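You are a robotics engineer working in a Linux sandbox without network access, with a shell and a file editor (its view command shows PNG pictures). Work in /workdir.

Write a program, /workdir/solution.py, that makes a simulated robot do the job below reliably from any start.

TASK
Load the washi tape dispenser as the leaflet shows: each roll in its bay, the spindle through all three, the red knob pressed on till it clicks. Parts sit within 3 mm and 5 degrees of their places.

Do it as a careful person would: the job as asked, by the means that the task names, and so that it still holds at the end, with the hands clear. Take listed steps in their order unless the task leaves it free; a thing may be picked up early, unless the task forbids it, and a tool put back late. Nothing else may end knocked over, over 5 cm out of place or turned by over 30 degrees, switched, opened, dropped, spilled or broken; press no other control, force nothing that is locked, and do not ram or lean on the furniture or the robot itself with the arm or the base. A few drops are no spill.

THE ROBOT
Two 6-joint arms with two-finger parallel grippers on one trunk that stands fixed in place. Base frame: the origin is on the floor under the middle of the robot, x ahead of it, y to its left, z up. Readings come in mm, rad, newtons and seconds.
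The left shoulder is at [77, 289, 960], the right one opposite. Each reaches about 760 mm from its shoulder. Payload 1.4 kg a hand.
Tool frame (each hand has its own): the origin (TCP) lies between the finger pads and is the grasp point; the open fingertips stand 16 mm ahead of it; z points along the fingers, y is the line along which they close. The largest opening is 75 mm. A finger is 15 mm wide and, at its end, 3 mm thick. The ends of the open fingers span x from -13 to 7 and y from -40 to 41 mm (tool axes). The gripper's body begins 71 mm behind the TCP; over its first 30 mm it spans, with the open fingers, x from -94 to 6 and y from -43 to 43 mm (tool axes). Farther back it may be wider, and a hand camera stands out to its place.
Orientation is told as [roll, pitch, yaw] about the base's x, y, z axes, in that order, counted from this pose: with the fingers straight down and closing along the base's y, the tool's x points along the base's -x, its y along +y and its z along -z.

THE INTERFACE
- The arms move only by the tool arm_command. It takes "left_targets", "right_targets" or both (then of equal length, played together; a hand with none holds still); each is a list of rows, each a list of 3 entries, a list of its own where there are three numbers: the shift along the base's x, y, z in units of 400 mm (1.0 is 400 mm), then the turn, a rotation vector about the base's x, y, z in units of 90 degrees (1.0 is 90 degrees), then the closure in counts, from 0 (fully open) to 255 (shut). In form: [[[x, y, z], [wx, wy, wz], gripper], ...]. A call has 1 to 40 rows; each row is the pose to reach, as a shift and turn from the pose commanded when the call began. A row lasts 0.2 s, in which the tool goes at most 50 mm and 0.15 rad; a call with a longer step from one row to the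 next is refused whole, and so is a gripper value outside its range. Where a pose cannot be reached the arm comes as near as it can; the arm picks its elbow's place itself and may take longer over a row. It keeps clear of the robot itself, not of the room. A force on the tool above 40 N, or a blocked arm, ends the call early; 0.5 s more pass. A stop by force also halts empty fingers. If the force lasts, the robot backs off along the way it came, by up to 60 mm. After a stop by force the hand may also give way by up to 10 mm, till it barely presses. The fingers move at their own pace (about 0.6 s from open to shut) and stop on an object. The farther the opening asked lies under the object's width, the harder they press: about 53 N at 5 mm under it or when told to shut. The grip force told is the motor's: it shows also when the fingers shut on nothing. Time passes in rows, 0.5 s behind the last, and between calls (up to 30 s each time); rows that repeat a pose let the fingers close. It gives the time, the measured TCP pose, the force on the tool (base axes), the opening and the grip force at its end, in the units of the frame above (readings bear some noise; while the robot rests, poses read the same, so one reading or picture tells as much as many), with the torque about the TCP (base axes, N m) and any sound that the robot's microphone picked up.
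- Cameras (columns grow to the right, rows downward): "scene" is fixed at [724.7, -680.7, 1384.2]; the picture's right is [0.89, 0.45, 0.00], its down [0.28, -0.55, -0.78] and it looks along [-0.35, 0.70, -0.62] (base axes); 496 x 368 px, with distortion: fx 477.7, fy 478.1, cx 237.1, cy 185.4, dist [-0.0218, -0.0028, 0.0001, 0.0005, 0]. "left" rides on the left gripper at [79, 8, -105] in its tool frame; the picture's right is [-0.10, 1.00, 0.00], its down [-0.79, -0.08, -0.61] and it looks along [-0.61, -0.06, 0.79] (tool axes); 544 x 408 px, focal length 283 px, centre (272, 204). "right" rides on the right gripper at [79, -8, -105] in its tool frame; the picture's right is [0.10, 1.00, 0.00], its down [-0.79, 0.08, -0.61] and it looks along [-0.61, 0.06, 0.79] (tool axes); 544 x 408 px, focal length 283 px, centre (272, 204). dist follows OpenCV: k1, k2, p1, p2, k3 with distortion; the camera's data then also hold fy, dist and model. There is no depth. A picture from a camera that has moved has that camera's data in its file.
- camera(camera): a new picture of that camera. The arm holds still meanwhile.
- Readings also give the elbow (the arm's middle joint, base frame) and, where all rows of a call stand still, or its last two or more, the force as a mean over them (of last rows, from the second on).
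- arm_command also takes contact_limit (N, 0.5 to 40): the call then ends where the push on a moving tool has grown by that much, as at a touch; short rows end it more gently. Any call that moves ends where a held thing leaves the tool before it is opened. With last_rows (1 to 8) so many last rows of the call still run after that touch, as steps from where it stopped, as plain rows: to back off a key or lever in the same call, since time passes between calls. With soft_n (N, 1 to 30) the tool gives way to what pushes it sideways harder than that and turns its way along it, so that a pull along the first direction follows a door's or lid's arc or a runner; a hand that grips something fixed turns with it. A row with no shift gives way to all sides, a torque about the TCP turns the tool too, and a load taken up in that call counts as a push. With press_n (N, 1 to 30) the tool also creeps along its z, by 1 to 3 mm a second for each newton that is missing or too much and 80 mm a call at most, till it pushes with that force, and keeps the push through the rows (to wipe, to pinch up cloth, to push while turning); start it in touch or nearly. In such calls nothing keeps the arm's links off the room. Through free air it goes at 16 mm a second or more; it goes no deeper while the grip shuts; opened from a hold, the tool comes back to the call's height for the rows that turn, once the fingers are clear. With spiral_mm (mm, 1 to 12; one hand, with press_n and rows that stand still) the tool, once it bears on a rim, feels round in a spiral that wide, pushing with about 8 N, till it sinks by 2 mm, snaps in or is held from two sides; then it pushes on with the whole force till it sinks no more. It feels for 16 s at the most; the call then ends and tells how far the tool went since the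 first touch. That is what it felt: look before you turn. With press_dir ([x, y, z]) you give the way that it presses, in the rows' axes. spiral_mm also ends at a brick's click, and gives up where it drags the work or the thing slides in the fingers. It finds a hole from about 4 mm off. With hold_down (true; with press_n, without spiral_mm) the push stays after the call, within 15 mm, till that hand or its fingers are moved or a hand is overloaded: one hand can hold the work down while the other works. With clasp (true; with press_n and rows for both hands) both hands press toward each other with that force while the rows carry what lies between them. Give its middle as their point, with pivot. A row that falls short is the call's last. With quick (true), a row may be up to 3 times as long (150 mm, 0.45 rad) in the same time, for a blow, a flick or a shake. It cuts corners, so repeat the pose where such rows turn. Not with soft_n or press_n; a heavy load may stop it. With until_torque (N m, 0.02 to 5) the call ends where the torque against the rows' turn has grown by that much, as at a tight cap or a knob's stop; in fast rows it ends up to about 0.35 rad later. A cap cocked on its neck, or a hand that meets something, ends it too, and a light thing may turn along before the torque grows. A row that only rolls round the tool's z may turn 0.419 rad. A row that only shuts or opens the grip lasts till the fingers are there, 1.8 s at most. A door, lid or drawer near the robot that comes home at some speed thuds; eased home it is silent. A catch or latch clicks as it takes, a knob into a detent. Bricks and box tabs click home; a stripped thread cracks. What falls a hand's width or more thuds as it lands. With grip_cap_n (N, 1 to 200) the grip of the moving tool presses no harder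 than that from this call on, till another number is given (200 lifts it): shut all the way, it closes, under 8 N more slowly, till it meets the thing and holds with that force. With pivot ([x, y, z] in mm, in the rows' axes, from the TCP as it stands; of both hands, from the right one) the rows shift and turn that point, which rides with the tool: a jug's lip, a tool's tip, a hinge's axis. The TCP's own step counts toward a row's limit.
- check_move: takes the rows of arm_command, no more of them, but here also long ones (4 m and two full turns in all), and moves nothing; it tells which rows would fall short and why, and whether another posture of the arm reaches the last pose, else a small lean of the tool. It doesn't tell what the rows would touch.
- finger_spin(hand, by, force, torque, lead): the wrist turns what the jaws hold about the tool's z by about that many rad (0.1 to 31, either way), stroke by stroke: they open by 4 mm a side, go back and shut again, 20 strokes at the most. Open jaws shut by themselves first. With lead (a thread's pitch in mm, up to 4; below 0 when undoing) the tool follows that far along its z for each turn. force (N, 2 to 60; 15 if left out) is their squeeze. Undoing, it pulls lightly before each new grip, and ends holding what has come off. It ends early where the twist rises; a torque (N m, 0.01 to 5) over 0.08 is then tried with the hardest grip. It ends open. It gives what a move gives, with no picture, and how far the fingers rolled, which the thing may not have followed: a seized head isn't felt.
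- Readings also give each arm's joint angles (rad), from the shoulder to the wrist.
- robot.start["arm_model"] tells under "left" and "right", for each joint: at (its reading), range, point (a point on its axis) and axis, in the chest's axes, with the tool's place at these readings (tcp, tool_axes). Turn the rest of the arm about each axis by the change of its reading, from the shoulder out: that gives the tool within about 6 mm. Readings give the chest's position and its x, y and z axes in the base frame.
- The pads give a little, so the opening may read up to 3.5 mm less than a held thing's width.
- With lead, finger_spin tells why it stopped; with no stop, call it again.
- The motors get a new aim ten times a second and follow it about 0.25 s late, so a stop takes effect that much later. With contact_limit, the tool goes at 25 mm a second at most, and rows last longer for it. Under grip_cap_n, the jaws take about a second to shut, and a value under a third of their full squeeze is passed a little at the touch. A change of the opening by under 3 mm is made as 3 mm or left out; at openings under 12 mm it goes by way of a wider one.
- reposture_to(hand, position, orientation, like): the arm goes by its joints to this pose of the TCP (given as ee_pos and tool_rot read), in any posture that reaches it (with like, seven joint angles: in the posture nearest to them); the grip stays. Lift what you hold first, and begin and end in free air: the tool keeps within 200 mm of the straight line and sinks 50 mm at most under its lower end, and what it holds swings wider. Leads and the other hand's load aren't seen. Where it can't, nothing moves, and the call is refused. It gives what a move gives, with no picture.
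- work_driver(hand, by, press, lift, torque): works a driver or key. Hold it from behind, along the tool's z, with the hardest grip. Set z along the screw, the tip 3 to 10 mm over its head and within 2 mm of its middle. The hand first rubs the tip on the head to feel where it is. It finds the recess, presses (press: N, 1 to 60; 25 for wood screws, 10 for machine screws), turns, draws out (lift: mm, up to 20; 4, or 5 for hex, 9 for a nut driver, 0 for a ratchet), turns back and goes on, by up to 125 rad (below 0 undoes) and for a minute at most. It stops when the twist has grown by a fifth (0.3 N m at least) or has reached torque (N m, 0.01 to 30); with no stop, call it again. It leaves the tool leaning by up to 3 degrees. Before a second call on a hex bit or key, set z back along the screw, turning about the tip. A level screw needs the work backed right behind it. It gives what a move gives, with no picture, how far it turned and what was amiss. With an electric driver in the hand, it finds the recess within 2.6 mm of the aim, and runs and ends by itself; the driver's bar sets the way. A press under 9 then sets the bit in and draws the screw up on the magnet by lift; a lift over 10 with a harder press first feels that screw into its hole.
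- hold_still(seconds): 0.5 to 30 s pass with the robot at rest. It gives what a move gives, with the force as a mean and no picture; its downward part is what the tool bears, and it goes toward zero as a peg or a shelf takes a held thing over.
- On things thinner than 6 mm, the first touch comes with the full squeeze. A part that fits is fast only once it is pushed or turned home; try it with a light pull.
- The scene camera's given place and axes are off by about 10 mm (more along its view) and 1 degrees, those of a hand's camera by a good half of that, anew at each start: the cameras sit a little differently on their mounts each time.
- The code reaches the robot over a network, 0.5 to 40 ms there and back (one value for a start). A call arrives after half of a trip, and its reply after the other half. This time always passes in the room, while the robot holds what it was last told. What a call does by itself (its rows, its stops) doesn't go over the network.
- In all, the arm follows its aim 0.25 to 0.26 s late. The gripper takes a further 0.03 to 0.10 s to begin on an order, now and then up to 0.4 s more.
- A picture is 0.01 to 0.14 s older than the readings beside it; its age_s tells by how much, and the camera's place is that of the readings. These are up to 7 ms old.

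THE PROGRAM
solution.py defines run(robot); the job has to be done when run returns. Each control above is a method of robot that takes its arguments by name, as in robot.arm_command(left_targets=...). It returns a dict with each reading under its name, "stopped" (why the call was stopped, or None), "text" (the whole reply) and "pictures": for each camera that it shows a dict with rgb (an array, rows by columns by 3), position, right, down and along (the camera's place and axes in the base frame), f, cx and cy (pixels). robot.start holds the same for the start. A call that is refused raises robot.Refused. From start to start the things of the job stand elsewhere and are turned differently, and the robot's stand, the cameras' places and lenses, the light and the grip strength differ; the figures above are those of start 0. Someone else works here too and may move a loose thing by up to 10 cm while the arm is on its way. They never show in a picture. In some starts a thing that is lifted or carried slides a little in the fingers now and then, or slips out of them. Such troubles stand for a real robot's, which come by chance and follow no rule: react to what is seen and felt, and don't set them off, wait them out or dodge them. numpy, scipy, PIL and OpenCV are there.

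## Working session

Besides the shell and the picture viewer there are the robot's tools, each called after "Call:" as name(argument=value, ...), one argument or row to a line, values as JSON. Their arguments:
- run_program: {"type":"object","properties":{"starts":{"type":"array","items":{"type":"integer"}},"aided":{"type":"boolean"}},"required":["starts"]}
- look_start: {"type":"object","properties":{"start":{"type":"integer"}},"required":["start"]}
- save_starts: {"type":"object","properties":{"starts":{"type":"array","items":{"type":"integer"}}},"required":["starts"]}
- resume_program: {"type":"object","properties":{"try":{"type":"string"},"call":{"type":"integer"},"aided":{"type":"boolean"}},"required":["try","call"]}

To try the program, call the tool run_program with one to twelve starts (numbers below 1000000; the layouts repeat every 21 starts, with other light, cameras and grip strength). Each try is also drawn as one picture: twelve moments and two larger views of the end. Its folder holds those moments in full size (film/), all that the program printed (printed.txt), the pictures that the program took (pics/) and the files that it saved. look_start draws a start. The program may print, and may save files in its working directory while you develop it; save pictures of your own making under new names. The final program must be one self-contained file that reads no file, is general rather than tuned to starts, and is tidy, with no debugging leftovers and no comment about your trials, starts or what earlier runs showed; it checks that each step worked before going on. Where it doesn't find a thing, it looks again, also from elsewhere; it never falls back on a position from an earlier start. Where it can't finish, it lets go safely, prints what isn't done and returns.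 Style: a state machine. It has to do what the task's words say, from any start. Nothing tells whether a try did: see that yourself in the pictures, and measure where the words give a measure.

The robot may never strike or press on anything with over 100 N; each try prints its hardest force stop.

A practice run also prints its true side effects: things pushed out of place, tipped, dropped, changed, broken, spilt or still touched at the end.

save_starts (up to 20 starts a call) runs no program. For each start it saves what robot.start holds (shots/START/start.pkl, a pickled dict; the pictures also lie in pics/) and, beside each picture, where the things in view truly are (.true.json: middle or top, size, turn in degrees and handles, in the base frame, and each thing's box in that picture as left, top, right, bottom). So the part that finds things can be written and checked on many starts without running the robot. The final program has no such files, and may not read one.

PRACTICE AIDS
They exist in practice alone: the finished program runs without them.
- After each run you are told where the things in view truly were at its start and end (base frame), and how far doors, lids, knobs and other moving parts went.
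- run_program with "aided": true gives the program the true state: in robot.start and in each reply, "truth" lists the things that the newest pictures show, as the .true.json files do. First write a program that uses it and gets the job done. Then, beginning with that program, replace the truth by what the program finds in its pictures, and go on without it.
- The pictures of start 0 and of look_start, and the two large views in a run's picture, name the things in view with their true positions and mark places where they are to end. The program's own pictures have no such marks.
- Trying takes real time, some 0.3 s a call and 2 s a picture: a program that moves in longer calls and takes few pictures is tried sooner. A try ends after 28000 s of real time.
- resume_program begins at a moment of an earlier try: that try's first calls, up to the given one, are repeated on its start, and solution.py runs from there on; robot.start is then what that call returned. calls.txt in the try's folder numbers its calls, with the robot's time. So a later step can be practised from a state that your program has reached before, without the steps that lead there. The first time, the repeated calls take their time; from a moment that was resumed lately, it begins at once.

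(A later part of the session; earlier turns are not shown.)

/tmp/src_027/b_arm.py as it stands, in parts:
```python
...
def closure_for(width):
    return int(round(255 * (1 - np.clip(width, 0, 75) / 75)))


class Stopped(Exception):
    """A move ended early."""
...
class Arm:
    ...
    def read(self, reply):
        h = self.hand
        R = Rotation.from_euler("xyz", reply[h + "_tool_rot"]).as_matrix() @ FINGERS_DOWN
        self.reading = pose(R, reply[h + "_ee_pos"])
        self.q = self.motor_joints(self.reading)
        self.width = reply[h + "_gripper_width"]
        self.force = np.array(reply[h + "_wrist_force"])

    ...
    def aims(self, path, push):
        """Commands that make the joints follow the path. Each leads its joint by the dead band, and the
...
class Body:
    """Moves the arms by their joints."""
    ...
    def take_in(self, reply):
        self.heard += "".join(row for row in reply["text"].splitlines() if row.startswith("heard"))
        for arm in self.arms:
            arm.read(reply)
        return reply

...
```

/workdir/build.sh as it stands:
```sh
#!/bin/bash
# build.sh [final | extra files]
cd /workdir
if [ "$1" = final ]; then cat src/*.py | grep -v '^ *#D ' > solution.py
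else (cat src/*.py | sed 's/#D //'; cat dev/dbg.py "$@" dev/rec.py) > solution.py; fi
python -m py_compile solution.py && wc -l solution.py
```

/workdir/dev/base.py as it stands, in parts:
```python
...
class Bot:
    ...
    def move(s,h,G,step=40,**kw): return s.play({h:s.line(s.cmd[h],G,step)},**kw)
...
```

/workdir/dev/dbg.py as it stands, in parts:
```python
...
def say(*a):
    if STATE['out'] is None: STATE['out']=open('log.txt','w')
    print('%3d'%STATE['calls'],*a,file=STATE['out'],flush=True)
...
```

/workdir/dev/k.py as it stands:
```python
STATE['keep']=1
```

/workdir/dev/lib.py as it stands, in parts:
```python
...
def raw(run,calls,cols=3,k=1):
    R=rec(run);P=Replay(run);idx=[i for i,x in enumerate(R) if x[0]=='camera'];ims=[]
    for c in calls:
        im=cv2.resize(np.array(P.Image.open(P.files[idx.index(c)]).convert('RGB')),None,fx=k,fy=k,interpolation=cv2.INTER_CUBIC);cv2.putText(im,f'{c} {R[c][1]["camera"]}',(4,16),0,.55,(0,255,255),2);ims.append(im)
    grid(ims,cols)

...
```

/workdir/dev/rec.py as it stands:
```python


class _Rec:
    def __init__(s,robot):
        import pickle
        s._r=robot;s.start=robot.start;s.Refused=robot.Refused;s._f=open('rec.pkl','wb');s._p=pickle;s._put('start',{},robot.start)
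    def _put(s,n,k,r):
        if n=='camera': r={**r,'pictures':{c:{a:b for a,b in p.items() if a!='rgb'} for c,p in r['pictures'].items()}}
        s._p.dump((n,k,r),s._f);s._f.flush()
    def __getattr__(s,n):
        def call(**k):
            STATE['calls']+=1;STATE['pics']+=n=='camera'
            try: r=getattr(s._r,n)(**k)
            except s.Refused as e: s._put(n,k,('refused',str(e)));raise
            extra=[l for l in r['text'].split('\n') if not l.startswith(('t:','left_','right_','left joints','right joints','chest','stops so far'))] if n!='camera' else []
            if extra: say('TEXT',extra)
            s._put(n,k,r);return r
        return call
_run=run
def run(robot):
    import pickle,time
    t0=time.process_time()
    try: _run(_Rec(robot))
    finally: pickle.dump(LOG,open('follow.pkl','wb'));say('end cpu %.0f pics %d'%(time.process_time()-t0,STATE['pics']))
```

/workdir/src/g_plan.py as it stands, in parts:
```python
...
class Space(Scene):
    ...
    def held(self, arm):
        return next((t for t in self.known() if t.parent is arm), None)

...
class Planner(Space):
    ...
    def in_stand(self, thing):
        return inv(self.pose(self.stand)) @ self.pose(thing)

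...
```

```bash
cd /workdir; cat dev/sum.sh; dev/sum.sh 028; cp -r src /tmp/src_028; ls runs/028_start87; cat dev/keep.py
```

```text
#!/bin/bash
# sum.sh NNN
for d in /workdir/runs/$1*; do echo "--- $(basename $d)"; python - $d <<'E'
import sys,re
out='';low={}
for l in open(sys.argv[1]+'/log.txt'):
    c,_,t=l.strip().partition(' ');t=re.sub(r'\s+',' ',t.strip()).replace('[ ','[').replace(' ]',']')
    if t.startswith('== STATE fetch'): out+=f'\n{c} '+t[15:]
    elif t.startswith('TROUBLE'): out+=f' !!{c} '+t[8:60]+'!!'
    elif t.startswith('before release'): out+=' rel'+t[15:]
    elif t.startswith('insert'): p=t.split('[');out+=' i%s:%s'%('/'.join(p[0].split()[1:]),p[1].split()[0])
    elif t.startswith('engage'): out+=' eng%s:%s'%(t.split()[1],t.split()[5])
    elif t.startswith('press'): out+=' p'+t.split()[1]
    elif t.startswith('TEXT'): out+=f' <{c} '+t[6:50]+'>'
    elif t.startswith('loosen') and int(c)>9: out+='~'
    elif t.startswith('bring'): out+='.'
    elif t.startswith('go ') and float(t.split()[3])<0.8: out+=f' go{c}:{t.split()[3]}'
    elif t.startswith('== STATE inspect'): out+='\n'
    elif t.startswith('final'): out+=' '+t[6:9]+t[t.index('['):]
    elif t.startswith('end'): out+=' | '+t
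    elif t.startswith('pic') and float(t.split()[4])<.35: out+=f' ({c}{t.split()[2]} {t.split()[3][:3]}{t.split()[4]})'
print(out.strip())
E
done
--- 028_start66
9 stand left 1.7 [520. 40.]~
36 stand left 1.7 [520. 40.]
62 teal left 2.1 load (65l tea-0.25) (65r tea-0.25) !!65 the teal isn't where it was expected!!
72 teal left 1.0 load~.. (112r tea0.34).. rel[-0.3 0.7 1.]
123 pink left 1.3 load... (153r pin0.31) rel[0.4 0.6 2.7] (157r pin0.34)
157 yellow left 1.6 load~ (177r pin0.34).... rel[0.5 -0.7 0.7]
203 spindle right 1.3 load... i102/0:0.6 i85/1.0:-6.7 i55/0:1.4 i20/0:2.2 i0/1.0:5. i0/2.0:2.4~
256 knob left 2.3 load.... eng2.5:-0.7 p20 <308 'heard: snap']>
 tea[0.2 0.2 -0.3] 0.3 pin[0.1 0.1 -0.] 0.7 yel[-0.4 -0.1 -0.2] 0.7 spi[0.7 -0. 0.6] 0.6 kno[0.9 -0.1 -0.] 0.3 | end cpu 87 pics 130
--- 028_start79
9 stand left 1.7 [500. 0.]
36 teal left 2.2 load~... rel[-0.2 -0.6 1.3]
70 pink left 1.1 load... rel[1.3 -0.6 5.1]
109 yellow left 1.3 load~.... rel[-0.6 -0.1 1.2]
157 spindle right 1.6 load... i102/0:1.2 i85/1.0:-4.2 i55/0:1.9 i20/0:1.8 i0/1.0:0.7
210 knob right 1.7 [480. -80.] (214r kno-0.25) !!214 the knob isn't where it was expected!!
221 knob right 0.3 [480. -80.] go222:0.3 go234:0.5
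246 knob left 2.0 load... eng2.5:-0.4 p20 <289 'heard: snap']>
 tea[0.1 0.1 -0.1] 0.3 pin[0.7 0.1 -0.1] 0.5 yel[-0.7 -0. -0.3] 0.1 spi[0.6 -0.3 0.5] 0.4 kno[0.7 -0.1 -0.] 0.2 | end cpu 83 pics 125
--- 028_start82
9 stand left 1.7 [540. 20.] (13l sta-0.10) (13r sta0.02) !!13 the stand isn't where it was expected!!
19 stand right 1.7 [540. 0.]
49 teal left 0.9 load~... rel[-0.5 0.4 1.6]
91 pink left 1.6 load~... rel[0.8 -0.3 2.8]
132 yellow left 1.3 load~~~... rel[-0.7 -0. 3.1]
172 spindle right 1.6 load~ (176l yel0.32).. i102/0:0.7 i85/1.0:-5.3 i55/0:0.6 i20/0:1.3 i0/1.0:2.8 i0/2.0:-1.4
221 knob left 1.7 load~..... eng2.5:-0.0 p20 <275 'heard: snap']>
 tea[-0.2 -0.1 -0.2] 0.3 pin[0.6 0. 0.1] 0.1 yel[-0.7 0.1 -0.3] 0.1 spi[0.5 -0. 0.2] 0.6 kno[1. -0. 0.2] 0.1 | end cpu 82 pics 116
--- 028_start85
9 stand right 1.7 [500. -60.]
34 teal left 2.1 load~... rel[-0.8 -0. 1.9]
67 pink left 1.5 load... rel[0.3 -0.2 3.5]
106 yellow left 1.4 load~... rel[-0.3 0.1 0.5]
144 spindle right 1.7 load.. i102/0:-1.3 i85/1.0:-4.8 i55/0:0. i20/0:0.2 i0/1.0:2.2
189 knob right 1.7 [440. 20.]
212 knob left 2.1 load... eng2.5:0.5 p20 <252 'heard: snap']>
 tea[-0.7 0.1 0.] 0.2 pin[-0. 0.2 -0.] 0.4 yel[-0.7 0. 0.] 0.2 spi[0.9 -0.2 0.8] 0.6 kno[0.9 0. 0.] 0.1 | end cpu 83 pics 115
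--- 028_start86
9 teal left 2.1 load (13l tea-0.15) !!13 the teal isn't where it was expected!!
20 teal left 2.1 load~.... rel[-0.8 0.5 1.1]
57 pink left 1.5 load~... rel[0.3 0.1 2.3]
96 yellow left 1.5 load~... rel[0.1 -0.7 0.5]
131 spindle right 1.8 load... i102/0:-1.2 i85/1.0:-6.5 i55/0:2.3~ i20/0:-0.3 i0/1.0:10. i0/2.0:-0.5
182 knob left 0.7 [500. 20.]
206 knob left 2.1 load~.... eng2.5:-1.6 p20 <256 'heard: snap']>
 tea[-0.9 0.3 -0.] 0.1 pin[0.1 0.3 -0.2] 0.3 yel[-0.5 0.3 0.1] 0.3 spi[0.7 -0.2 0.3] 0.9 kno[0.6 0.2 0.] 0.2 | end cpu 76 pics 119
--- 028_start87
9 stand left 1.7 [500. 60.] <20 'stopped in row 7 (left hand): the held thin> !!21 stopped in row 7 (left hand): the held thing left th!!
27 stand left 1.7 [500. 60.]
51 teal left 2.1 load~... rel[-0. -0.1 0.3]
85 pink left 1.4 load... rel[0.9 0.5 3.4]
124 yellow left 1.6 load~.... rel[-0.6 -0.7 1.1]
167 spindle right 1.6 load~~.. i102/0:-0.4 i85/1.0:11.5 i85/2.0:-13.4 i55/0:-0.6 i20/0:2.4 i0/1.0:6. i0/2.0:1.2
218 knob left 2.2 load...... eng2.5:-0.4 p20 <277 'heard: snap']>
 tea[0.6 0.1 -0.3] 0.0 pin[1.2 0.1 -0.6] 0.8 yel[-0.5 -0.1 -0.2] 0.4 spi[0.5 -0.2 0.6] 0.1 kno[1.2 -0.1 0.1] 0.2 | end cpu 83 pics 124
calls.txt
film
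film.png
follow.pkl
log.txt
looks.pkl
pics
printed.txt
rec.pkl
solution.py
state_000.pkl
state_009.pkl
state_021.pkl
state_027.pkl
state_040.pkl
state_051.pkl
state_061.pkl
state_085.pkl
state_101.pkl
state_124.pkl
state_137.pkl
state_167.pkl
state_181.pkl
state_218.pkl
state_231.pkl
state_253.pkl
state_275.pkl
state_285.pkl
import pickle
NS={}
def new(name): return NS[name].__new__(NS[name])
def dump(job,path,ns):
    class P(pickle.Pickler):
        def reducer_override(s,o):
            c=type(o)
            if not isinstance(o,type) and ns.get(c.__name__) is c and c.__name__ not in("Rotation","ConvexHull","Counter"):
                d=dict(o.__dict__)
                if c.__name__=='View': d['cache']={}
                if 'robot' in d: d['robot']=None;d['views']=[]
                if 'hands' in d: d['hands']={}
                return new,(c.__name__,),d
            return NotImplemented
    with open(path,'wb') as f: P(f).dump(job)
def load(path,ns):
    NS.update(ns);return pickle.load(open(path,'rb'))
```

```bash
cd /workdir; mkdir -p dev/queue; cat > dev/inj.py <<'E'


# practice only: open the fingers at chosen moments, so that the recovery can be rehearsed
import os,glob
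def _take():
    for f in sorted(glob.glob('/workdir/dev/queue/*.todo')):
        try: os.rename(f,f[:-4]+'done')
        except OSError: continue
        return eval(open(f[:-4]+'done').read())
    return []
INJ={'plan':None,'state':None,'n':0}
_ns=note_state
def note_state(job,state):
    INJ['state'],INJ['n']=state.__name__,0;_ns(job,state)
def _drop(job,arm,cut=None):
    say('INJECT',INJ['state'],job.world.held(arm).name,job.world.in_stand(job.world.held(arm))[:3,3])
    job.robot.arm_command(**{arm.hand+'_targets':[[[0,0,0],[0,0,0],closure_for(arm.width+8)]]*4})
    job.take_in(job.robot.arm_command(**{arm.hand+'_targets':[[[0,0,0],[0,0,0],255]]*5}))
    raise Stopped('injected drop')
_send=Body.send
def send(self,aims):
    if INJ['plan'] is None: INJ['plan']=_take();say('PLAN',INJ['plan'])
    t=self.move.thing if self.move else None
    if t is not None and t.parent in aims:
        INJ['n']+=1
        for p in INJ['plan']:
            st,name,when=p
            if st==INJ['state'] and name==t.name:
                if isinstance(when,float):
                    INJ['plan'].remove(p);_send(self,{a:q[:max(2,int(len(q)*when))] for a,q in aims.items()});_drop(self,t.parent)
                elif (INJ['n']>when if isinstance(when,int) else eval(when,{'p':self.world.in_stand(t)[:3,3]})):
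                    INJ['plan'].remove(p);_drop(self,t.parent)
    _send(self,aims)
Body.send=send
E
cat > dev/q.py <<'E'
import sys,glob,os
for f in glob.glob('/workdir/dev/queue/*'): os.remove(f)
for i,p in enumerate(eval(sys.argv[1])): open('/workdir/dev/queue/%02d.todo'%i,'w').write(repr(p))
E
python dev/q.py "[[('seat_roll','teal',1),('offer_knob','knob',1)],[('seat_roll','pink',1),('thread_spindle','spindle',1)],[('seat_roll','yellow',1),('thread_spindle','spindle','p[0]<135')],[('seat_roll','teal','p[2]<80'),('seat_roll','pink','p[2]<100'),('seat_roll','yellow','p[2]<80'),('offer_knob','knob','p[2]<50')],[('seat_roll','pink',0.7),('thread_spindle','spindle',0.5)],[('seat_roll','yellow',0.5),('offer_knob','knob',0.7)]]"
sed -i "s/    elif t.startswith('bring'): out+='.'/    elif t.startswith('bring'): out+='.'\n    elif t.startswith('INJECT'): out+=' '+t\n    elif t.startswith('find ') and int(c)>9: out+=' {%s}'%t[5:]\n    elif t.startswith('== STATE give') or t.startswith('== STATE rel'): out+=' '+t/" dev/sum.sh
./build.sh dev/k.py dev/inj.py
```

```text
2357 solution.py
```

Call:
run_program(
  starts=[0,2,9,23,30,38],
  aided=true,
)

```text
start 0: the program ran to its end; ended at 355 s after 215 calls; force stops 0; side effects: none; picture: runs/029_start0/film.png
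truly, at the start (base frame, mm): dispenser stand middle [545.0, -85.0, 772.0], turned -52.0 degrees; teal washi roll middle [451.0, 3.0, 750.0], turned -26.0 degrees; pink washi roll middle [401.0, 122.0, 748.0], turned 96.0 degrees; yellow washi roll middle [342.0, -7.0, 753.0], turned 59.0 degrees; spindle middle [544.0, -234.0, 764.0], turned -43.0 degrees; red end knob middle [421.0, -163.0, 749.0], turned 37.0 degrees; spindle rest middle [549.0, -238.0, 752.0], turned -43.0 degrees; dispenser leaflet middle [652.0, 58.0, 880.0], turned -45.0 degrees; red-wheeled roller middle [700.0, -361.0, 767.0], turned 105.0 degrees
truly, at the end (base frame, mm): dispenser stand middle [545.0, -85.0, 772.0], turned -52.0 degrees; teal washi roll middle [534.0, -58.0, 783.0], turned 38.0 degrees; pink washi roll middle [551.0, -78.0, 783.0], turned -142.0 degrees; yellow washi roll middle [566.0, -98.0, 783.0], turned 38.0 degrees; spindle middle [620.0, -178.0, 757.0], turned 50.0 degrees; red end knob middle [421.0, -163.0, 749.0], turned 37.0 degrees; spindle rest middle [549.0, -238.0, 752.0], turned -42.0 degrees
seat_roll: stopped in row 12 (left hand): the held thing left the tool; the commanded pose is now the measured one
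thread_spindle: injected drop
fetch: the stand isn't where it was expected
fetch: the stand isn't where it was expected
Not done: the spindle isn't in its place.
Not done: the knob isn't in its place.

start 2: the program ran to its end; ended at 521 s after 293 calls; force stops 0; side effects: none; picture: runs/029_start2/film.png
truly, at the start (base frame, mm): dispenser stand middle [510.0, 124.0, 772.0], turned -51.0 degrees; teal washi roll middle [275.0, 114.0, 750.0], turned 42.0 degrees; pink washi roll middle [432.0, 57.0, 748.0], turned 37.0 degrees; yellow washi roll middle [363.0, 145.0, 753.0], turned -105.0 degrees; spindle middle [532.0, -48.0, 764.0], turned -47.0 degrees; red end knob middle [644.0, 26.0, 749.0], turned 21.0 degrees; spindle rest middle [536.0, -52.0, 752.0], turned -47.0 degrees; dispenser leaflet middle [617.0, 235.0, 880.0], turned -45.0 degrees; red-wheeled roller middle [665.0, -185.0, 767.0], turned 105.0 degrees; roller rest middle [680.0, -154.0, 754.0], turned -45.0 degrees; plain fluted roller middle [703.0, -132.0, 767.0], turned 87.0 degrees
truly, at the end (base frame, mm): dispenser stand middle [508.0, 126.0, 772.0], turned -50.0 degrees; teal washi roll middle [497.0, 153.0, 783.0], turned -140.0 degrees; pink washi roll middle [513.0, 134.0, 783.0], turned 40.0 degrees; yellow washi roll middle [530.0, 113.0, 783.0], turned 40.0 degrees; spindle middle [517.0, 130.0, 783.0], turned -140.0 degrees; red end knob middle [476.0, 178.0, 783.0], turned 40.0 degrees; dispenser leaflet middle [617.0, 235.0, 880.0], turned -45.0 degrees; spindle rest middle [536.0, -52.0, 752.0], turned -46.0 degrees
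fetch: the teal isn't where it was expected
seat_roll: injected drop
thread_spindle: injected drop

start 9: the program ran to its end; ended at 519 s after 266 calls; force stops 0; side effects: none; picture: runs/029_start9/film.png
truly, at the start (base frame, mm): dispenser stand middle [547.0, -28.0, 772.0], turned -91.0 degrees; teal washi roll middle [436.0, -11.0, 750.0], turned 14.0 degrees; pink washi roll middle [503.0, 162.0, 748.0], turned -18.0 degrees; yellow washi roll middle [416.0, 134.0, 753.0], turned 61.0 degrees; spindle middle [487.0, -186.0, 764.0], turned -103.0 degrees; red end knob middle [504.0, 241.0, 749.0], turned -169.0 degrees; spindle rest middle [486.0, -192.0, 752.0], turned -103.0 degrees; red-wheeled roller middle [440.0, -351.0, 767.0], turned 60.0 degrees; roller rest middle [472.0, -340.0, 754.0], turned -90.0 degrees; plain fluted roller middle [504.0, -340.0, 767.0], turned 42.0 degrees; dispenser leaflet middle [708.0, -37.0, 880.0], turned -90.0 degrees
truly, at the end (base frame, mm): dispenser stand middle [547.0, -28.0, 772.0], turned -91.0 degrees; teal washi roll middle [556.0, -2.0, 794.0], turned -15.0 degrees; pink washi roll middle [503.0, 162.0, 748.0], turned -18.0 degrees; yellow washi roll middle [416.0, 134.0, 753.0], turned 61.0 degrees; spindle middle [487.0, -186.0, 764.0], turned -103.0 degrees; red end knob middle [504.0, 241.0, 749.0], turned -169.0 degrees; red-wheeled roller middle [440.0, -351.0, 767.0], turned 60.0 degrees; roller rest middle [472.0, -340.0, 754.0], turned -90.0 degrees; plain fluted roller middle [504.0, -340.0, 767.0], turned 42.0 degrees; spindle rest middle [486.0, -192.0, 752.0], turned -103.0 degrees
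seat_roll: injected drop
fetch: the teal isn't where it was expected
fetch: the teal isn't where it was expected
fetch: the teal isn't where it was expected
fetch: the teal isn't where it was expected
fetch: the teal isn't where it was expected
fetch: the teal isn't where it was expected
fetch: the teal isn't where it was expected
fetch: the teal isn't where it was expected
fetch: the teal isn't where it was expected
fetch: the teal isn't where it was expected
fetch: the teal isn't where it was expected
fetch: the teal isn't where it was expected
fetch: the teal isn't where it was expected
Not done: the teal roll isn't in its place.
Not done: the pink roll isn't in its place.
Not done: the yellow roll isn't in its place.
Not done: the spindle isn't in its place.
Not done: the knob isn't in its place.

start 23: the program ran to its end; ended at 474 s after 267 calls; force stops 0; side effects: none; picture: runs/029_start23/film.png
truly, at the start (base frame, mm): dispenser stand middle [510.0, 124.0, 772.0], turned -51.0 degrees; teal washi roll middle [275.0, 114.0, 750.0], turned 42.0 degrees; pink washi roll middle [432.0, 57.0, 748.0], turned 37.0 degrees; yellow washi roll middle [363.0, 145.0, 753.0], turned -105.0 degrees; spindle middle [532.0, -48.0, 764.0], turned -47.0 degrees; red end knob middle [644.0, 26.0, 749.0], turned 21.0 degrees; dispenser leaflet middle [617.0, 235.0, 880.0], turned -45.0 degrees; spindle rest middle [536.0, -52.0, 752.0], turned -47.0 degrees
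truly, at the end (base frame, mm): dispenser stand middle [510.0, 124.0, 772.0], turned -51.0 degrees; teal washi roll middle [500.0, 151.0, 783.0], turned 39.0 degrees; pink washi roll middle [516.0, 131.0, 784.0], turned 36.0 degrees; yellow washi roll middle [532.0, 110.0, 794.0], turned 14.0 degrees; spindle middle [532.0, -48.0, 764.0], turned -47.0 degrees; red end knob middle [644.0, 26.0, 749.0], turned 21.0 degrees; dispenser leaflet middle [617.0, 235.0, 880.0], turned -45.0 degrees; spindle rest middle [536.0, -52.0, 752.0], turned -47.0 degrees
seat_roll: injected drop
fetch: the yellow isn't where it was expected
fetch: the yellow isn't where it was expected
fetch: the yellow isn't where it was expected
fetch: the yellow isn't where it was expected
fetch: the yellow isn't where it was expected
fetch: the yellow isn't where it was expected
fetch: the yellow isn't where it was expected
fetch: the yellow isn't where it was expected
fetch: the yellow isn't where it was expected
fetch: the yellow isn't where it was expected
fetch: the yellow isn't where it was expected
fetch: the yellow isn't where it was expected
fetch: the yellow isn't where it was expected
Not done: the yellow roll isn't in its place.
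Not done: the spindle isn't in its place.
Not done: the knob isn't in its place.

start 30: the program ran to its end; ended at 247 s after 141 calls; force stops 0; side effects: washi yellow on the floor; picture: runs/029_start30/film.png
truly, at the start (base frame, mm): dispenser stand middle [547.0, -28.0, 772.0], turned -91.0 degrees; teal washi roll middle [436.0, -11.0, 750.0], turned 14.0 degrees; pink washi roll middle [503.0, 162.0, 748.0], turned -18.0 degrees; yellow washi roll middle [416.0, 134.0, 753.0], turned 61.0 degrees; spindle middle [487.0, -186.0, 764.0], turned -103.0 degrees; red end knob middle [504.0, 241.0, 749.0], turned -169.0 degrees; spindle rest middle [486.0, -192.0, 752.0], turned -103.0 degrees; red-wheeled roller middle [440.0, -351.0, 767.0], turned 60.0 degrees; roller rest middle [472.0, -340.0, 754.0], turned -90.0 degrees; plain fluted roller middle [504.0, -340.0, 767.0], turned 42.0 degrees; bearing block middle [417.0, -510.0, 752.0], turned -90.0 degrees; dispenser leaflet middle [708.0, -37.0, 880.0], turned -90.0 degrees
truly, at the end (base frame, mm): dispenser stand middle [547.0, -28.0, 772.0], turned -91.0 degrees; teal washi roll middle [557.0, -2.0, 783.0], turned -1.0 degrees; pink washi roll middle [556.0, -25.0, 784.0], turned 179.0 degrees; yellow washi roll middle [759.0, 139.0, 24.0], turned -163.0 degrees; spindle middle [487.0, -186.0, 764.0], turned -103.0 degrees; red end knob middle [504.0, 241.0, 749.0], turned -169.0 degrees; red-wheeled roller middle [440.0, -351.0, 767.0], turned 60.0 degrees; roller rest middle [472.0, -340.0, 754.0], turned -90.0 degrees; plain fluted roller middle [504.0, -340.0, 767.0], turned 42.0 degrees; spindle rest middle [486.0, -192.0, 752.0], turned -103.0 degrees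; bearing block middle [417.0, -510.0, 752.0], turned -90.0 degrees
seat_roll: injected drop
Not done: the yellow roll isn't in its place.
Not done: the spindle isn't in its place.
Not done: the knob isn't in its place.

start 38: the program ran to its end; ended at 719 s after 438 calls; force stops 0; side effects: washi pink on the floor; picture: runs/029_start38/film.png
truly, at the start (base frame, mm): dispenser stand middle [567.0, -43.0, 772.0], turned -87.0 degrees; teal washi roll middle [566.0, -228.0, 750.0], turned 133.0 degrees; pink washi roll middle [566.0, 125.0, 748.0], turned 86.0 degrees; yellow washi roll middle [460.0, 42.0, 753.0], turned -44.0 degrees; spindle middle [451.0, -77.0, 764.0], turned -76.0 degrees; red end knob middle [469.0, 116.0, 749.0], turned -176.0 degrees; red-wheeled roller middle [490.0, -401.0, 767.0], turned 60.0 degrees; bearing block middle [467.0, -560.0, 752.0], turned -90.0 degrees; bearing block middle [467.0, -620.0, 752.0], turned -90.0 degrees; roller rest middle [522.0, -390.0, 754.0], turned -90.0 degrees; plain fluted roller middle [554.0, -390.0, 767.0], turned 42.0 degrees
truly, at the end (base frame, mm): dispenser stand middle [585.0, -61.0, 772.0], turned -89.0 degrees; teal washi roll middle [594.0, -33.0, 784.0], turned -179.0 degrees; pink washi roll middle [-282.0, -718.0, 24.0], turned 38.0 degrees; yellow washi roll middle [542.0, -165.0, 753.0], turned 42.0 degrees; spindle middle [451.0, -77.0, 764.0], turned -112.0 degrees; red end knob middle [469.0, 116.0, 749.0], turned -176.0 degrees; red-wheeled roller middle [490.0, -401.0, 767.0], turned 60.0 degrees; roller rest middle [522.0, -390.0, 754.0], turned -90.0 degrees; plain fluted roller middle [554.0, -390.0, 767.0], turned 42.0 degrees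; spindle rest middle [453.0, -83.0, 752.0], turned -76.0 degrees; bearing block middle [467.0, -560.0, 752.0], turned -90.0 degrees; bearing block middle [467.0, -620.0, 752.0], turned -90.0 degrees
seat_roll: injected drop
seat_roll: injected drop
seat_roll: injected drop
set_down: the stand isn't where it was
Not done: the pink roll isn't in its place.
Not done: the yellow roll isn't in its place.
Not done: the spindle isn't in its place.
Not done: the knob isn't in its place.
```

```bash
cd /workdir; dev/sum.sh 029 | cut -c1-600
```

```text
--- 029_start0
9 teal left 0.9 load~... rel[-0.6 0.4 1.1]
48 pink left 0.8 load <60 'stopped in row 12 (left hand): the held thi> !!61 stopped in row 12 (left hand): the held thing left t!! {pink 0.67}
68 pink left 0.7 load... rel[1. 0.1 8.]. rel[1. 0.2 7.8]
123 yellow left 1.4 load... rel[-0.8 0.9 1.8]
163 spindle right 1.7 load INJECT thread_spindle spindle [180.7 -4.2 82.2] !!180 injected drop!!~~~~~ {spindle 0.62}
187 spindle right -0.6 load !!193 the stand isn't where it was expected!!
200 spindle right -0.5 load !!206 the stand isn't where it was expected!! == STATE give_up | end cpu 74 pics 93
--- 029_start2
9 teal left 2.1 load (13l tea-0.14) !!13 the teal isn't where it was expected!! go16:0.6 {teal 0.67}
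20 teal left 2.2 load~.... rel[-0.8 -0.1 1.1]
61 pink left 1.4 load INJECT seat_roll pink [-4. 7.1 110.4] !!79 injected drop!!~~~ {pink 0.65}
86 yellow left 1.4 load.... rel[-1. -0.3 1.3]
127 spindle right 1.8 load INJECT thread_spindle spindle [180.1 7.4 88.] !!148 injected drop!!~~~~~~~~~ {spindle 0.58}
155 spindle right 1.4 load~~ go172:0.7.. i102/0:0.6 i85/1.0:-5.8 i55/0:0.5 i20/0:0.8~ i0/1.0:7.3 i0/2.0:4.6~ i0/2.8:6.
211 knob left 0.7 [500. 20.] go213:0.7
236 knob left 2.1 load~~... eng2.5:-0.2 p20 <277 'heard: snap']>
 tea[-0.8 0.1 -0.] 0.2 pin[-0.7 0.2 -0.2] 0.4 yel[-0.7 0.2 -0.3] 0.1 spi[0.7 -0.4 0.3] 0.8 kno[0.9 0.1 0.] 0.2 | end cpu 105 pics 125
--- 029_start23
9 teal left 2.1 load... rel[-0.3 -0.6 1.3]
45 pink left 1.5 load~~... rel[0.3 -0.3 4.6]
79 yellow left 1.4 load~ INJECT seat_roll yellow [20. 8.5 107.7] !!99 injected drop!! {yellow 0.57}
108 yellow left 0.3 load (112l yel0.14) !!112 the yellow isn't where it was expected!!
121 yellow left 0.4 load (125l yel0.13) !!125 the yellow isn't where it was expected!!
134 yellow left 0.5 load (138l yel0.11) !!138 the yellow isn't where it was expected!!
147 yellow left 0.6 load (151l yel0.14) !!151 the yellow isn't where it was expected!!
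160 yellow left 0.7 load (164l yel0.15) !!164 the yellow isn't where it was expected!!
173 yellow left 0.8 load (177l yel0.18) !!177 the yellow isn't where it was expected!!
186 yellow left 0.9 load (190l yel0.15) !!190 the yellow isn't where it was expected!!
199 yellow left 1.0 load (203l yel0.13) !!203 the yellow isn't where it was expected!!
212 yellow left 1.0 load (216l yel0.20) !!216 the yellow isn't where it was expected!!
224 yellow left 1.0 load (228l yel0.18) !!228 the yellow isn't where it was expected!!
236 yellow left 1.1 load (240l yel0.13) !!240 the yellow isn't where it was expected!!
249 yellow left 1.1 load (253l yel0.17) !!253 the yellow isn't where it was expected!!
261 yellow left 1.1 load (265l yel0.20) !!265 the yellow isn't where it was expected!! == STATE give_up | end cpu 137 pics 138
--- 029_start30
9 teal left 2.1 load... rel[-0.4 0.3 1.7]
45 pink left 1.4 load~... rel[-0.4 0.4 5.]
82 yellow right 1.4 load go83:0.7 INJECT seat_roll yellow [-41.4 -24.8 106.2] <102 'heard: thud']> !!103 injected drop!! {yellow 0.00} {yellow 0.00} {yellow 0.00} {yellow 0.00} == STATE give_up | end cpu 47 pics 65
--- 029_start38
9 stand right 1.7 [560. -20.]
38 teal right 0.7 load INJECT seat_roll teal [205.9 3.6 55.8] !!53 injected drop!! {teal 0.70}
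60 stand left 1.7 [560. -20.]
86 teal right 0.7 load... rel[0.2 -0.1 3.]
127 pink left 1.1 load INJECT seat_roll pink [-147.9 1.2 51.5] !!143 injected drop!! {pink 0.63}
150 pink left 1.4 load~...... rel[-0.1 -0.3 6.9]
206 yellow right 2.2 load~ INJECT seat_roll yellow [-64.5 -103.2 54.4] !!219 injected drop!! {yellow 0.69}
224 yellow right 1.9 load... rel[0.9 -1.1 2.3]~
263 yellow right 1.7 [580. -120.]~ go278:-1.9 <279 'heard: thud']> (282r sta0.08)~ (282l sta0.15) (282l pin0.14) {stand 0.65} !!282 the stand isn't where it was!!~~~~~~~ {teal 0.60} {pink 0.00} {pink 0.00}~
309 teal left 1.5 [540. 40.]~~~~~
336 stand right 1.7 [580. -60.]
363 teal left 2.0 load~...... rel[-0.4 -0.7 1.6] {pink 0.00} {pink 0.00} == STATE give_up | end cpu 131 pics 176
--- 029_start9
9 teal right 2.1 load INJECT seat_roll teal [-20.2 8.9 106.2] !!26 injected drop!!~~~ {teal 0.70}
33 teal right 1.7 [460. 0.] !!44 the teal isn't where it was expected!!
53 teal right 1.7 [460. 0.] !!62 the teal isn't where it was expected!!
71 teal right 1.7 [460. 0.] !!80 the teal isn't where it was expected!!
89 teal right 1.7 [460. 0.] !!97 the teal isn't where it was expected!!
106 teal right 1.7 [460. 0.] !!115 the teal isn't where it was expected!!
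124 teal right 1.7 [460. 0.] !!133 the teal isn't where it was expected!!
142 teal right 1.7 [460. 0.] !!154 the teal isn't where it was expected!!
163 teal right 1.7 [460. 0.] !!172 the teal isn't where it was expected!!
181 teal right 1.7 [460. 0.] !!192 the teal isn't where it was expected!!
201 teal right 1.7 [460. 0.] !!210 the teal isn't where it was expected!!
219 teal right 1.7 [460. 0.] !!227 the teal isn't where it was expected!!
236 teal right 1.7 [460. 0.] !!245 the teal isn't where it was expected!!
254 teal right 1.7 [460. 0.] !!264 the teal isn't where it was expected!! == STATE give_up | end cpu 150 pics 129
```

View /workdir/runs/029_start9/film.png

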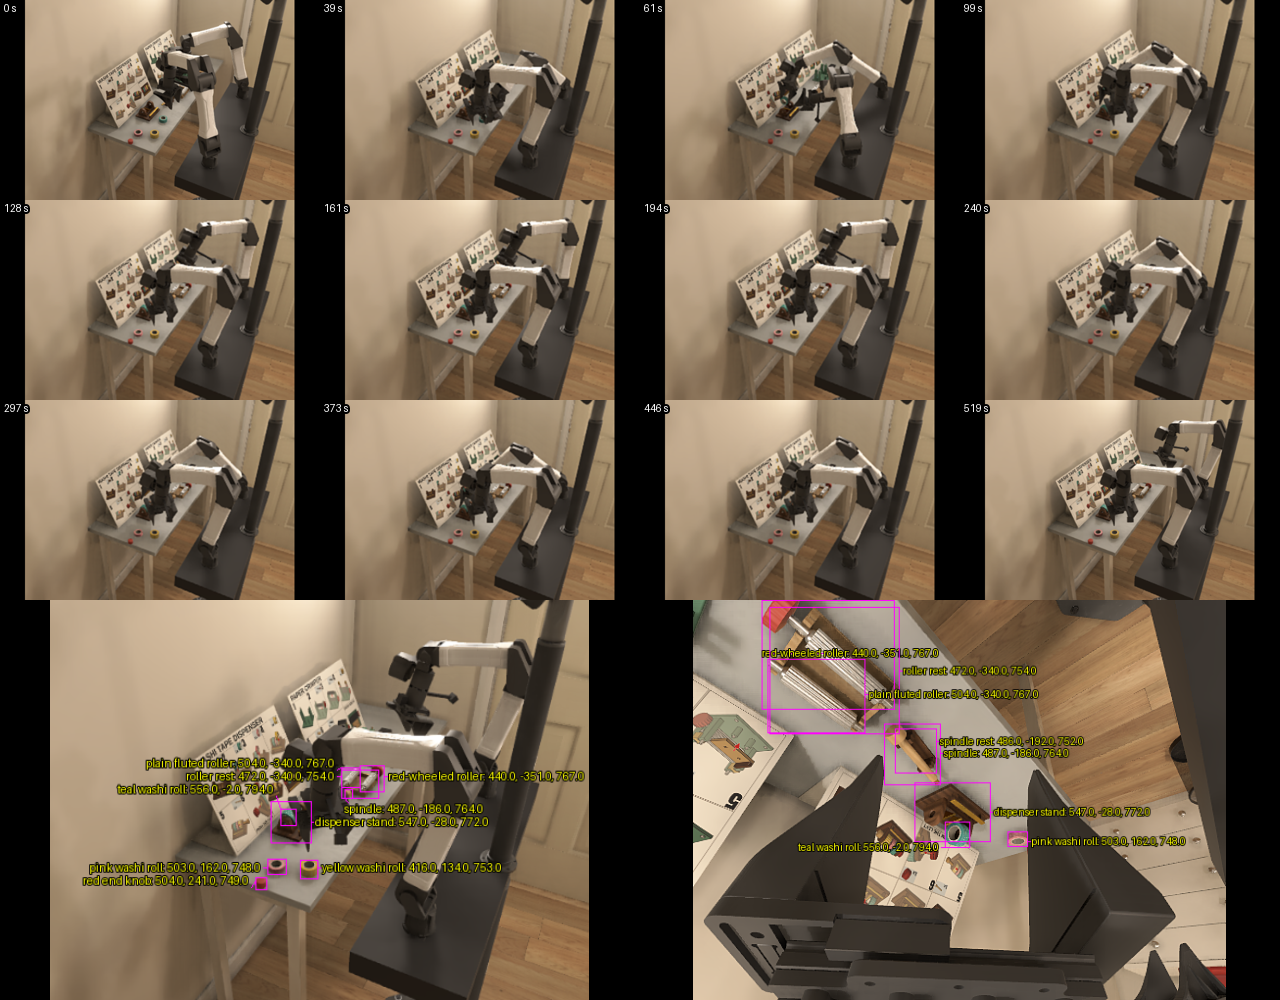

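```bash
cd /workdir; sed -n '/^ 26/,/^ 53/p' runs/029_start9/log.txt | cut -c1-170 | head -90; cat dev/see2.py
```

```text
 26 TROUBLE injected drop
 26 == STATE recover
 26 CHECKPOINT recover
 27   glide left 0 miss 3.4 [-1.2 -1.4  2.8]
 27 == STATE search
 27 CHECKPOINT search
 29 go left 1 2.0
 31 go right 1 2.0
 33 judge stand [7.5 5.3 7.5 6.9]
 33   finding teal  0.38 [590.  -9. 763.] [-0.1  1.  -0. ] [5.5 3.7 2.2]
 33   finding teal  0.32 [612. -12. 749.] [ 0. -0. -1.] [4.3 1.7]
 33 judge teal [4.5 0.1 5.9 5.4]
 33   finding teal fallen 0.70 [556.   3. 794.] [ 0.1  1.  -0.3] [7.1 8.4 8.  7.7]
 33   finding teal fallen 0.68 [556.   1. 795.] [-0.1 -1.   0.2] [6.5 8.2 8.  7.6]
 33   finding teal fallen 0.70 [557.   1. 793.] [ 0.1  1.  -0.3] [7.5 8.2 7.7 7.8]
 33   finding teal fallen 0.67 [555.   2. 794.] [ 0.   1.  -0.2] [6.2 8.2 8.  7.8]
 33   finding teal fallen 0.68 [555.   2. 794.] [ 0.   1.  -0.2] [6.3 8.2 7.9 7.8]
 33     loosen teal left [ 6.3 10.8 20.4  0.3  1.   6.4]
 33     loosen teal right [-2.8  2.1  0.5  0.8  1.9 -4.5]
 33   finding teal fallen 0.38 [554.   9. 792.] [-0.6  0.8 -0.2] [3.7 4.  4.8 4.5]
 33   finding teal fallen 0.37 [568.   2. 791.] [ 0.3  0.9 -0.3] [ 5.5 -0.6  5.3  6.3]
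 33     loosen teal right [ 2.2 -3.5  4.1  2.8  0.9  5.3]
 33   finding teal fallen 0.40 [555.   4. 791.] [ 0.5 -0.9 -0.1] [3.7 3.3 4.7 6. ]
 33 find teal 0.70
 33 judge pink [6.6 6.4]
 33 judge yellow [7.1 7.1 6.6]
 33 judge spindle [5.5 7.6 7.3]
 33 judge knob [8.  8.7]
 33 == STATE choose
 33 CHECKPOINT choose
 33 world sta(546,-23,738|-91) tea(556,2,793|86) pin(502,168,746|89) yel(414,139,751|93) spi(472,-237,762|77) kno(504,246,747|-110) table 738.8
 33 == STATE fetch teal right 1.7 [460.   0.]
 33 CHECKPOINT fetch
 33 go left 1 2.0
 34 go right 1 2.0
 37     pic 19 r teal 0.81 
 37     pic 19 r pink 0.54 
 37     pic 19 r yellow 0.69 
 37     pic 19 l stand 0.80 
 37     pic 19 l teal 0.82 
 37     pic 19 l pink 0.62 
 37     pic 19 l yellow 0.65 
 37     pic 19 l knob 0.79 
 38   glide right 0 miss 1.4 [1.3 0.  0.5]
 39     pic 20 r stand 0.60 
 39     pic 20 r teal 0.92 
 40   glide right 0 miss 3.2 [2.2 0.9 2.1]
 41   glide right 1 miss 1.7 [-1.6 -0.2 -0.4]
 42   glide right 2 miss 2.7 [1.4 0.5 2.2]
 43   glide right 3 miss 2.3 [1.5 0.4 1.7]
 44     pic 21 r stand 0.62 
 44 TROUBLE the teal isn't where it was expected
 44 == STATE recover
 44 CHECKPOINT recover
 45   glide right 0 miss 4.5 [1.  0.7 4.3]
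 45 == STATE search
 45 CHECKPOINT search
 47 go right 1 1.3
 49 go left 1 2.0
 51 go right 1 1.3
 53 judge stand [8.  7.7 7.5 7.4]
from lib import *
# see2.py k cols RUN:call[hand] ...
ims=[];C={}
for a in sys.argv[3:]:
    run,c=a.split(':');L=C.setdefault(run,None) or Looks(run);C[run]=L;h=c.lstrip('0123456789') or 'lr'
    ims+=L.ims([int(c.rstrip('lr'))],float(sys.argv[1]),hands=h)
grid(ims,int(sys.argv[2]))
```

```bash
cd /workdir; sed -n '/^ 99/,/^121/p' runs/029_start23/log.txt | cut -c1-170 | head -70; sed -n '/^180/,$p' runs/029_start0/log.txt | cut -c1-170 | head -60
```

```text
 99 TROUBLE injected drop
 99 == STATE recover
 99 CHECKPOINT recover
100   glide right 0 miss 5.5 [ 2.1 -0.4  5.1]
100 == STATE search
100 CHECKPOINT search
102 go right 1 1.2
104 go left 1 2.0
106 go right 1 1.2
108 judge stand [6.1 6.3 6.2 6.8]
108 judge teal [8.7 8.1 8.9 7.4]
108 judge pink [8.8 4.5 7.7 7.6]
108   finding yellow  0.51 [555. 130. 762.] [-0.5  0.8  0. ] [5.7]
108   finding yellow  0.42 [565. 140. 751.] [ 0.  0. -1.] [4.3]
108 judge yellow [4.4 5.2 5.5]
108   finding yellow fallen 0.57 [542. 120. 774.] [ 0.6 -0.8 -0.1] [7.2]
108   finding yellow fallen 0.49 [541. 118. 782.] [-0.7  0.7  0.2] [5.8 5.6]
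108 find yellow 0.57
108 judge spindle [5.8 6.8 5.8 8.  6.1]
108 judge knob [8.5 8.2 8.1 8.2]
108 == STATE choose
108 CHECKPOINT choose
108 world sta(511,126,738|-50) tea(500,154,781|-50) pin(516,134,781|-51) yel(541,120,774|-55) spi(571,-87,762|132) kno(644,27,747|-162) table 738.5
108 == STATE fetch yellow left 0.3 load
108 CHECKPOINT fetch
108 go right 1 2.0
109 go left 1 1.8
112     pic 54 l stand 0.37 LOW
112     pic 54 l teal 0.88 
112     pic 54 l pink 0.74 
112     pic 54 l yellow 0.14 LOW
112     pic 54 l spindle 0.62 
112     pic 54 l knob 0.81 
112     pic 54 r stand 0.70 
112     pic 54 r teal 0.59 
112     pic 54 r pink 0.60 
112     pic 54 r spindle 0.53 
112     pic 54 r knob 0.82 
112 TROUBLE the yellow isn't where it was expected
112 == STATE recover
112 CHECKPOINT recover
113   glide left 0 miss 0.4 [ 0.2 -0.1 -0.1]
113 == STATE search
113 CHECKPOINT search
115 go right 1 1.2
117 go left 1 1.7
119 go right 1 1.2
121 judge stand [3.5 7.1 6.3 6.5 6.8]
180 TROUBLE injected drop
180 == STATE recover
180 CHECKPOINT recover
181   glide right 0 miss 3.5 [ 1.2 -0.5  3.2]
181 == STATE search
181 CHECKPOINT search
183 go left 1 2.0
185 go right 1 2.0
187 judge stand [7.7 8.2 7. ]
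187 judge teal [8.4 8.8 9. ]
187 judge pink [6.6 8.7 7.1]
187 judge yellow [5.5 8.5 7.9]
187     loosen spindle right [ 2.1 -2.5 -0.7  0.2 -0.7 -3.5]
187   finding spindle  0.60 [ 665. -219.  752.] [-0.7  0.7 -0.1] [7.9 5.8 5.4]
187     loosen spindle right [-13.1   3.2  -3.3   0.   -0.8  -0.6]
187   finding spindle  0.59 [ 658. -216.  760.] [-0.7  0.7  0. ] [7.7 5.7 5.3]
187 judge spindle [2.5 1.8]
187 judge spindle [ 1.5 -1.3]
187 judge spindle [ 2.7 -1.5]
187 judge spindle [ 2.5 -2.4]
187 judge spindle [ 8.1  2.  -2.6]
187 judge spindle [ 8.2  2.1 -2.6]
187 judge spindle [ 8.2 -2.5  2.5 -0.4]
187 judge spindle [ 7.2 -2.6  3.  -0.5]
187 judge spindle [ 7.2 -2.9  3.1 -0. ]
187 judge spindle [ 7.2 -0.7  3.8  0.1]
187   finding spindle fallen -0.32 [ 660. -216.  756.] [-0.7  0.7  0.1] [9.3 5.9 7.9 5.6]
187   finding spindle fallen -0.61 [ 738. -101.  805.] [-0.9 -0.1  0.5] [2.5 2.2 6.9]
187     loosen spindle right [-24.8   4.6  -6.6  -1.9 -17.1   2.7]
187   finding spindle fallen 0.62 [ 661. -216.  754.] [-0.8  0.6  0.1] [8.3 5.9 7.5 5.9]
187   finding spindle fallen -0.69 [ 684. -102.  833.] [ 1.  -0.  -0.3] [1.2 2.4 5.3]
187   finding spindle fallen 0.30 [ 673. -287.  775.] [-0.4  0.8  0.4] [6.3 0.4 4.1 2.5]
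187     loosen spindle right [-5.4  2.8  7.3 -0.1  0.6  1.6]
187   finding spindle fallen 0.62 [ 662. -217.  753.] [-0.8  0.6  0.1] [8.2 5.9 7.6 5.9]
187   finding spindle fallen 0.62 [ 661. -218.  756.] [-0.8  0.7  0.1] [8.4 5.9 7.7 5.8]
187     loosen spindle right [-11.8  10.1 -20.4  10.1  -9.9  -1.9]
187   finding spindle fallen 0.36 [ 571. -140.  768.] [ 0.7 -0.7 -0.1] [1.5 6.2 3.8 4.4]
187 find spindle 0.62
187 judge knob [9.4 8.1]
187 == STATE choose
187 CHECKPOINT choose
187 world sta(545,-86,737|-51) tea(535,-58,780|-51) pin(551,-79,780|-51) yel(567,-99,780|-51) spi(661,-218,755|138) kno(421,-164,746|-115) table 737.6
187 == STATE fetch spindle right -0.6 load
187 CHECKPOINT fetch
187 go left 1 2.0
188 go right 1 2.0
191     pic 81 r spindle 0.55 
191     pic 81 l stand 0.75 
191     pic 81 l teal 0.81 
191     pic 81 l pink 0.67 
191     pic 81 l yellow 0.57 
191     pic 81 l spindle 0.77 
192   glide right 0 miss 0.9 [ 0.1  0.6 -0.6]
193     pic 82 r spindle 0.57 
193 TROUBLE the stand isn't where it was expected
193 == STATE recover
193 CHECKPOINT recover
194   glide right 0 miss 5.0 [ 2.5 -0.5  4.2]
194 == STATE search
194 CHECKPOINT search
```

```bash
cd /workdir; cat > dev/slips.py <<'E'
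import glob,re
for f in sorted(glob.glob('/workdir/runs/0[12]*/log.txt')):
    st=fe='';n=0;c0=0;k=0
    for l in open(f):
        if 'STATE fetch' in l: fe=l.split()[4];k+=1
        if 'STATE' in l: st=l.split()[3];c0=int(l.split()[0])
        if 'clasp' in l: cc=int(l.split()[0])
        if 'left the tool' in l and 'TEXT' in l: print(f.split('/')[3],'fetch#',k,fe,st,'calls since state',int(l.split()[0])-c0,'since clasp',int(l.split()[0])-cc,re.findall(r'row \d+',l))
E
python dev/slips.py; ls runs | grep -c start
```

```text
021_start25 fetch# 4 yellow fetch calls since state 10 since clasp 1 ['row 7']
022_start27 fetch# 2 teal set_down calls since state 2 since clasp 15 ['row 40']
024_start64 fetch# 1 stand fetch calls since state 12 since clasp 2 ['row 7']
024_start67 fetch# 3 pink seat_roll calls since state 1 since clasp 3 ['row 4']
024_start72 fetch# 1 teal seat_roll calls since state 15 since clasp 17 ['row 5']
024_start73 fetch# 1 stand fetch calls since state 12 since clasp 2 ['row 6']
024_start73 fetch# 2 stand fetch calls since state 11 since clasp 2 ['row 7']
027_start78 fetch# 1 stand fetch calls since state 18 since clasp 2 ['row 6']
027_start78 fetch# 3 stand fetch calls since state 13 since clasp 2 ['row 7']
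027_start82 fetch# 3 teal seat_roll calls since state 9 since clasp 11 ['row 4']
028_start87 fetch# 1 stand fetch calls since state 11 since clasp 2 ['row 7']
029_start0 fetch# 2 pink seat_roll calls since state 1 since clasp 3 ['row 12']
107
```

```bash
cd /workdir/dev; export OMP_NUM_THREADS=1; cat > t.py <<'E'
from lib import *
raw('029_start23',[101,102,104,106,108,111],3)
E
grep -n camera ../runs/029_start23/calls.txt | sed -n 46,56p; python t.py
```

```text
96:96 163.9 s camera
97:97 164.0 s camera
101:101 169.8 s camera
102:102 169.8 s camera
104:104 175.0 s camera
106:106 178.8 s camera
108:108 181.1 s camera
111:111 196.2 s camera
112:112 196.2 s camera
114:114 198.9 s camera
115:115 199.0 s camera
```

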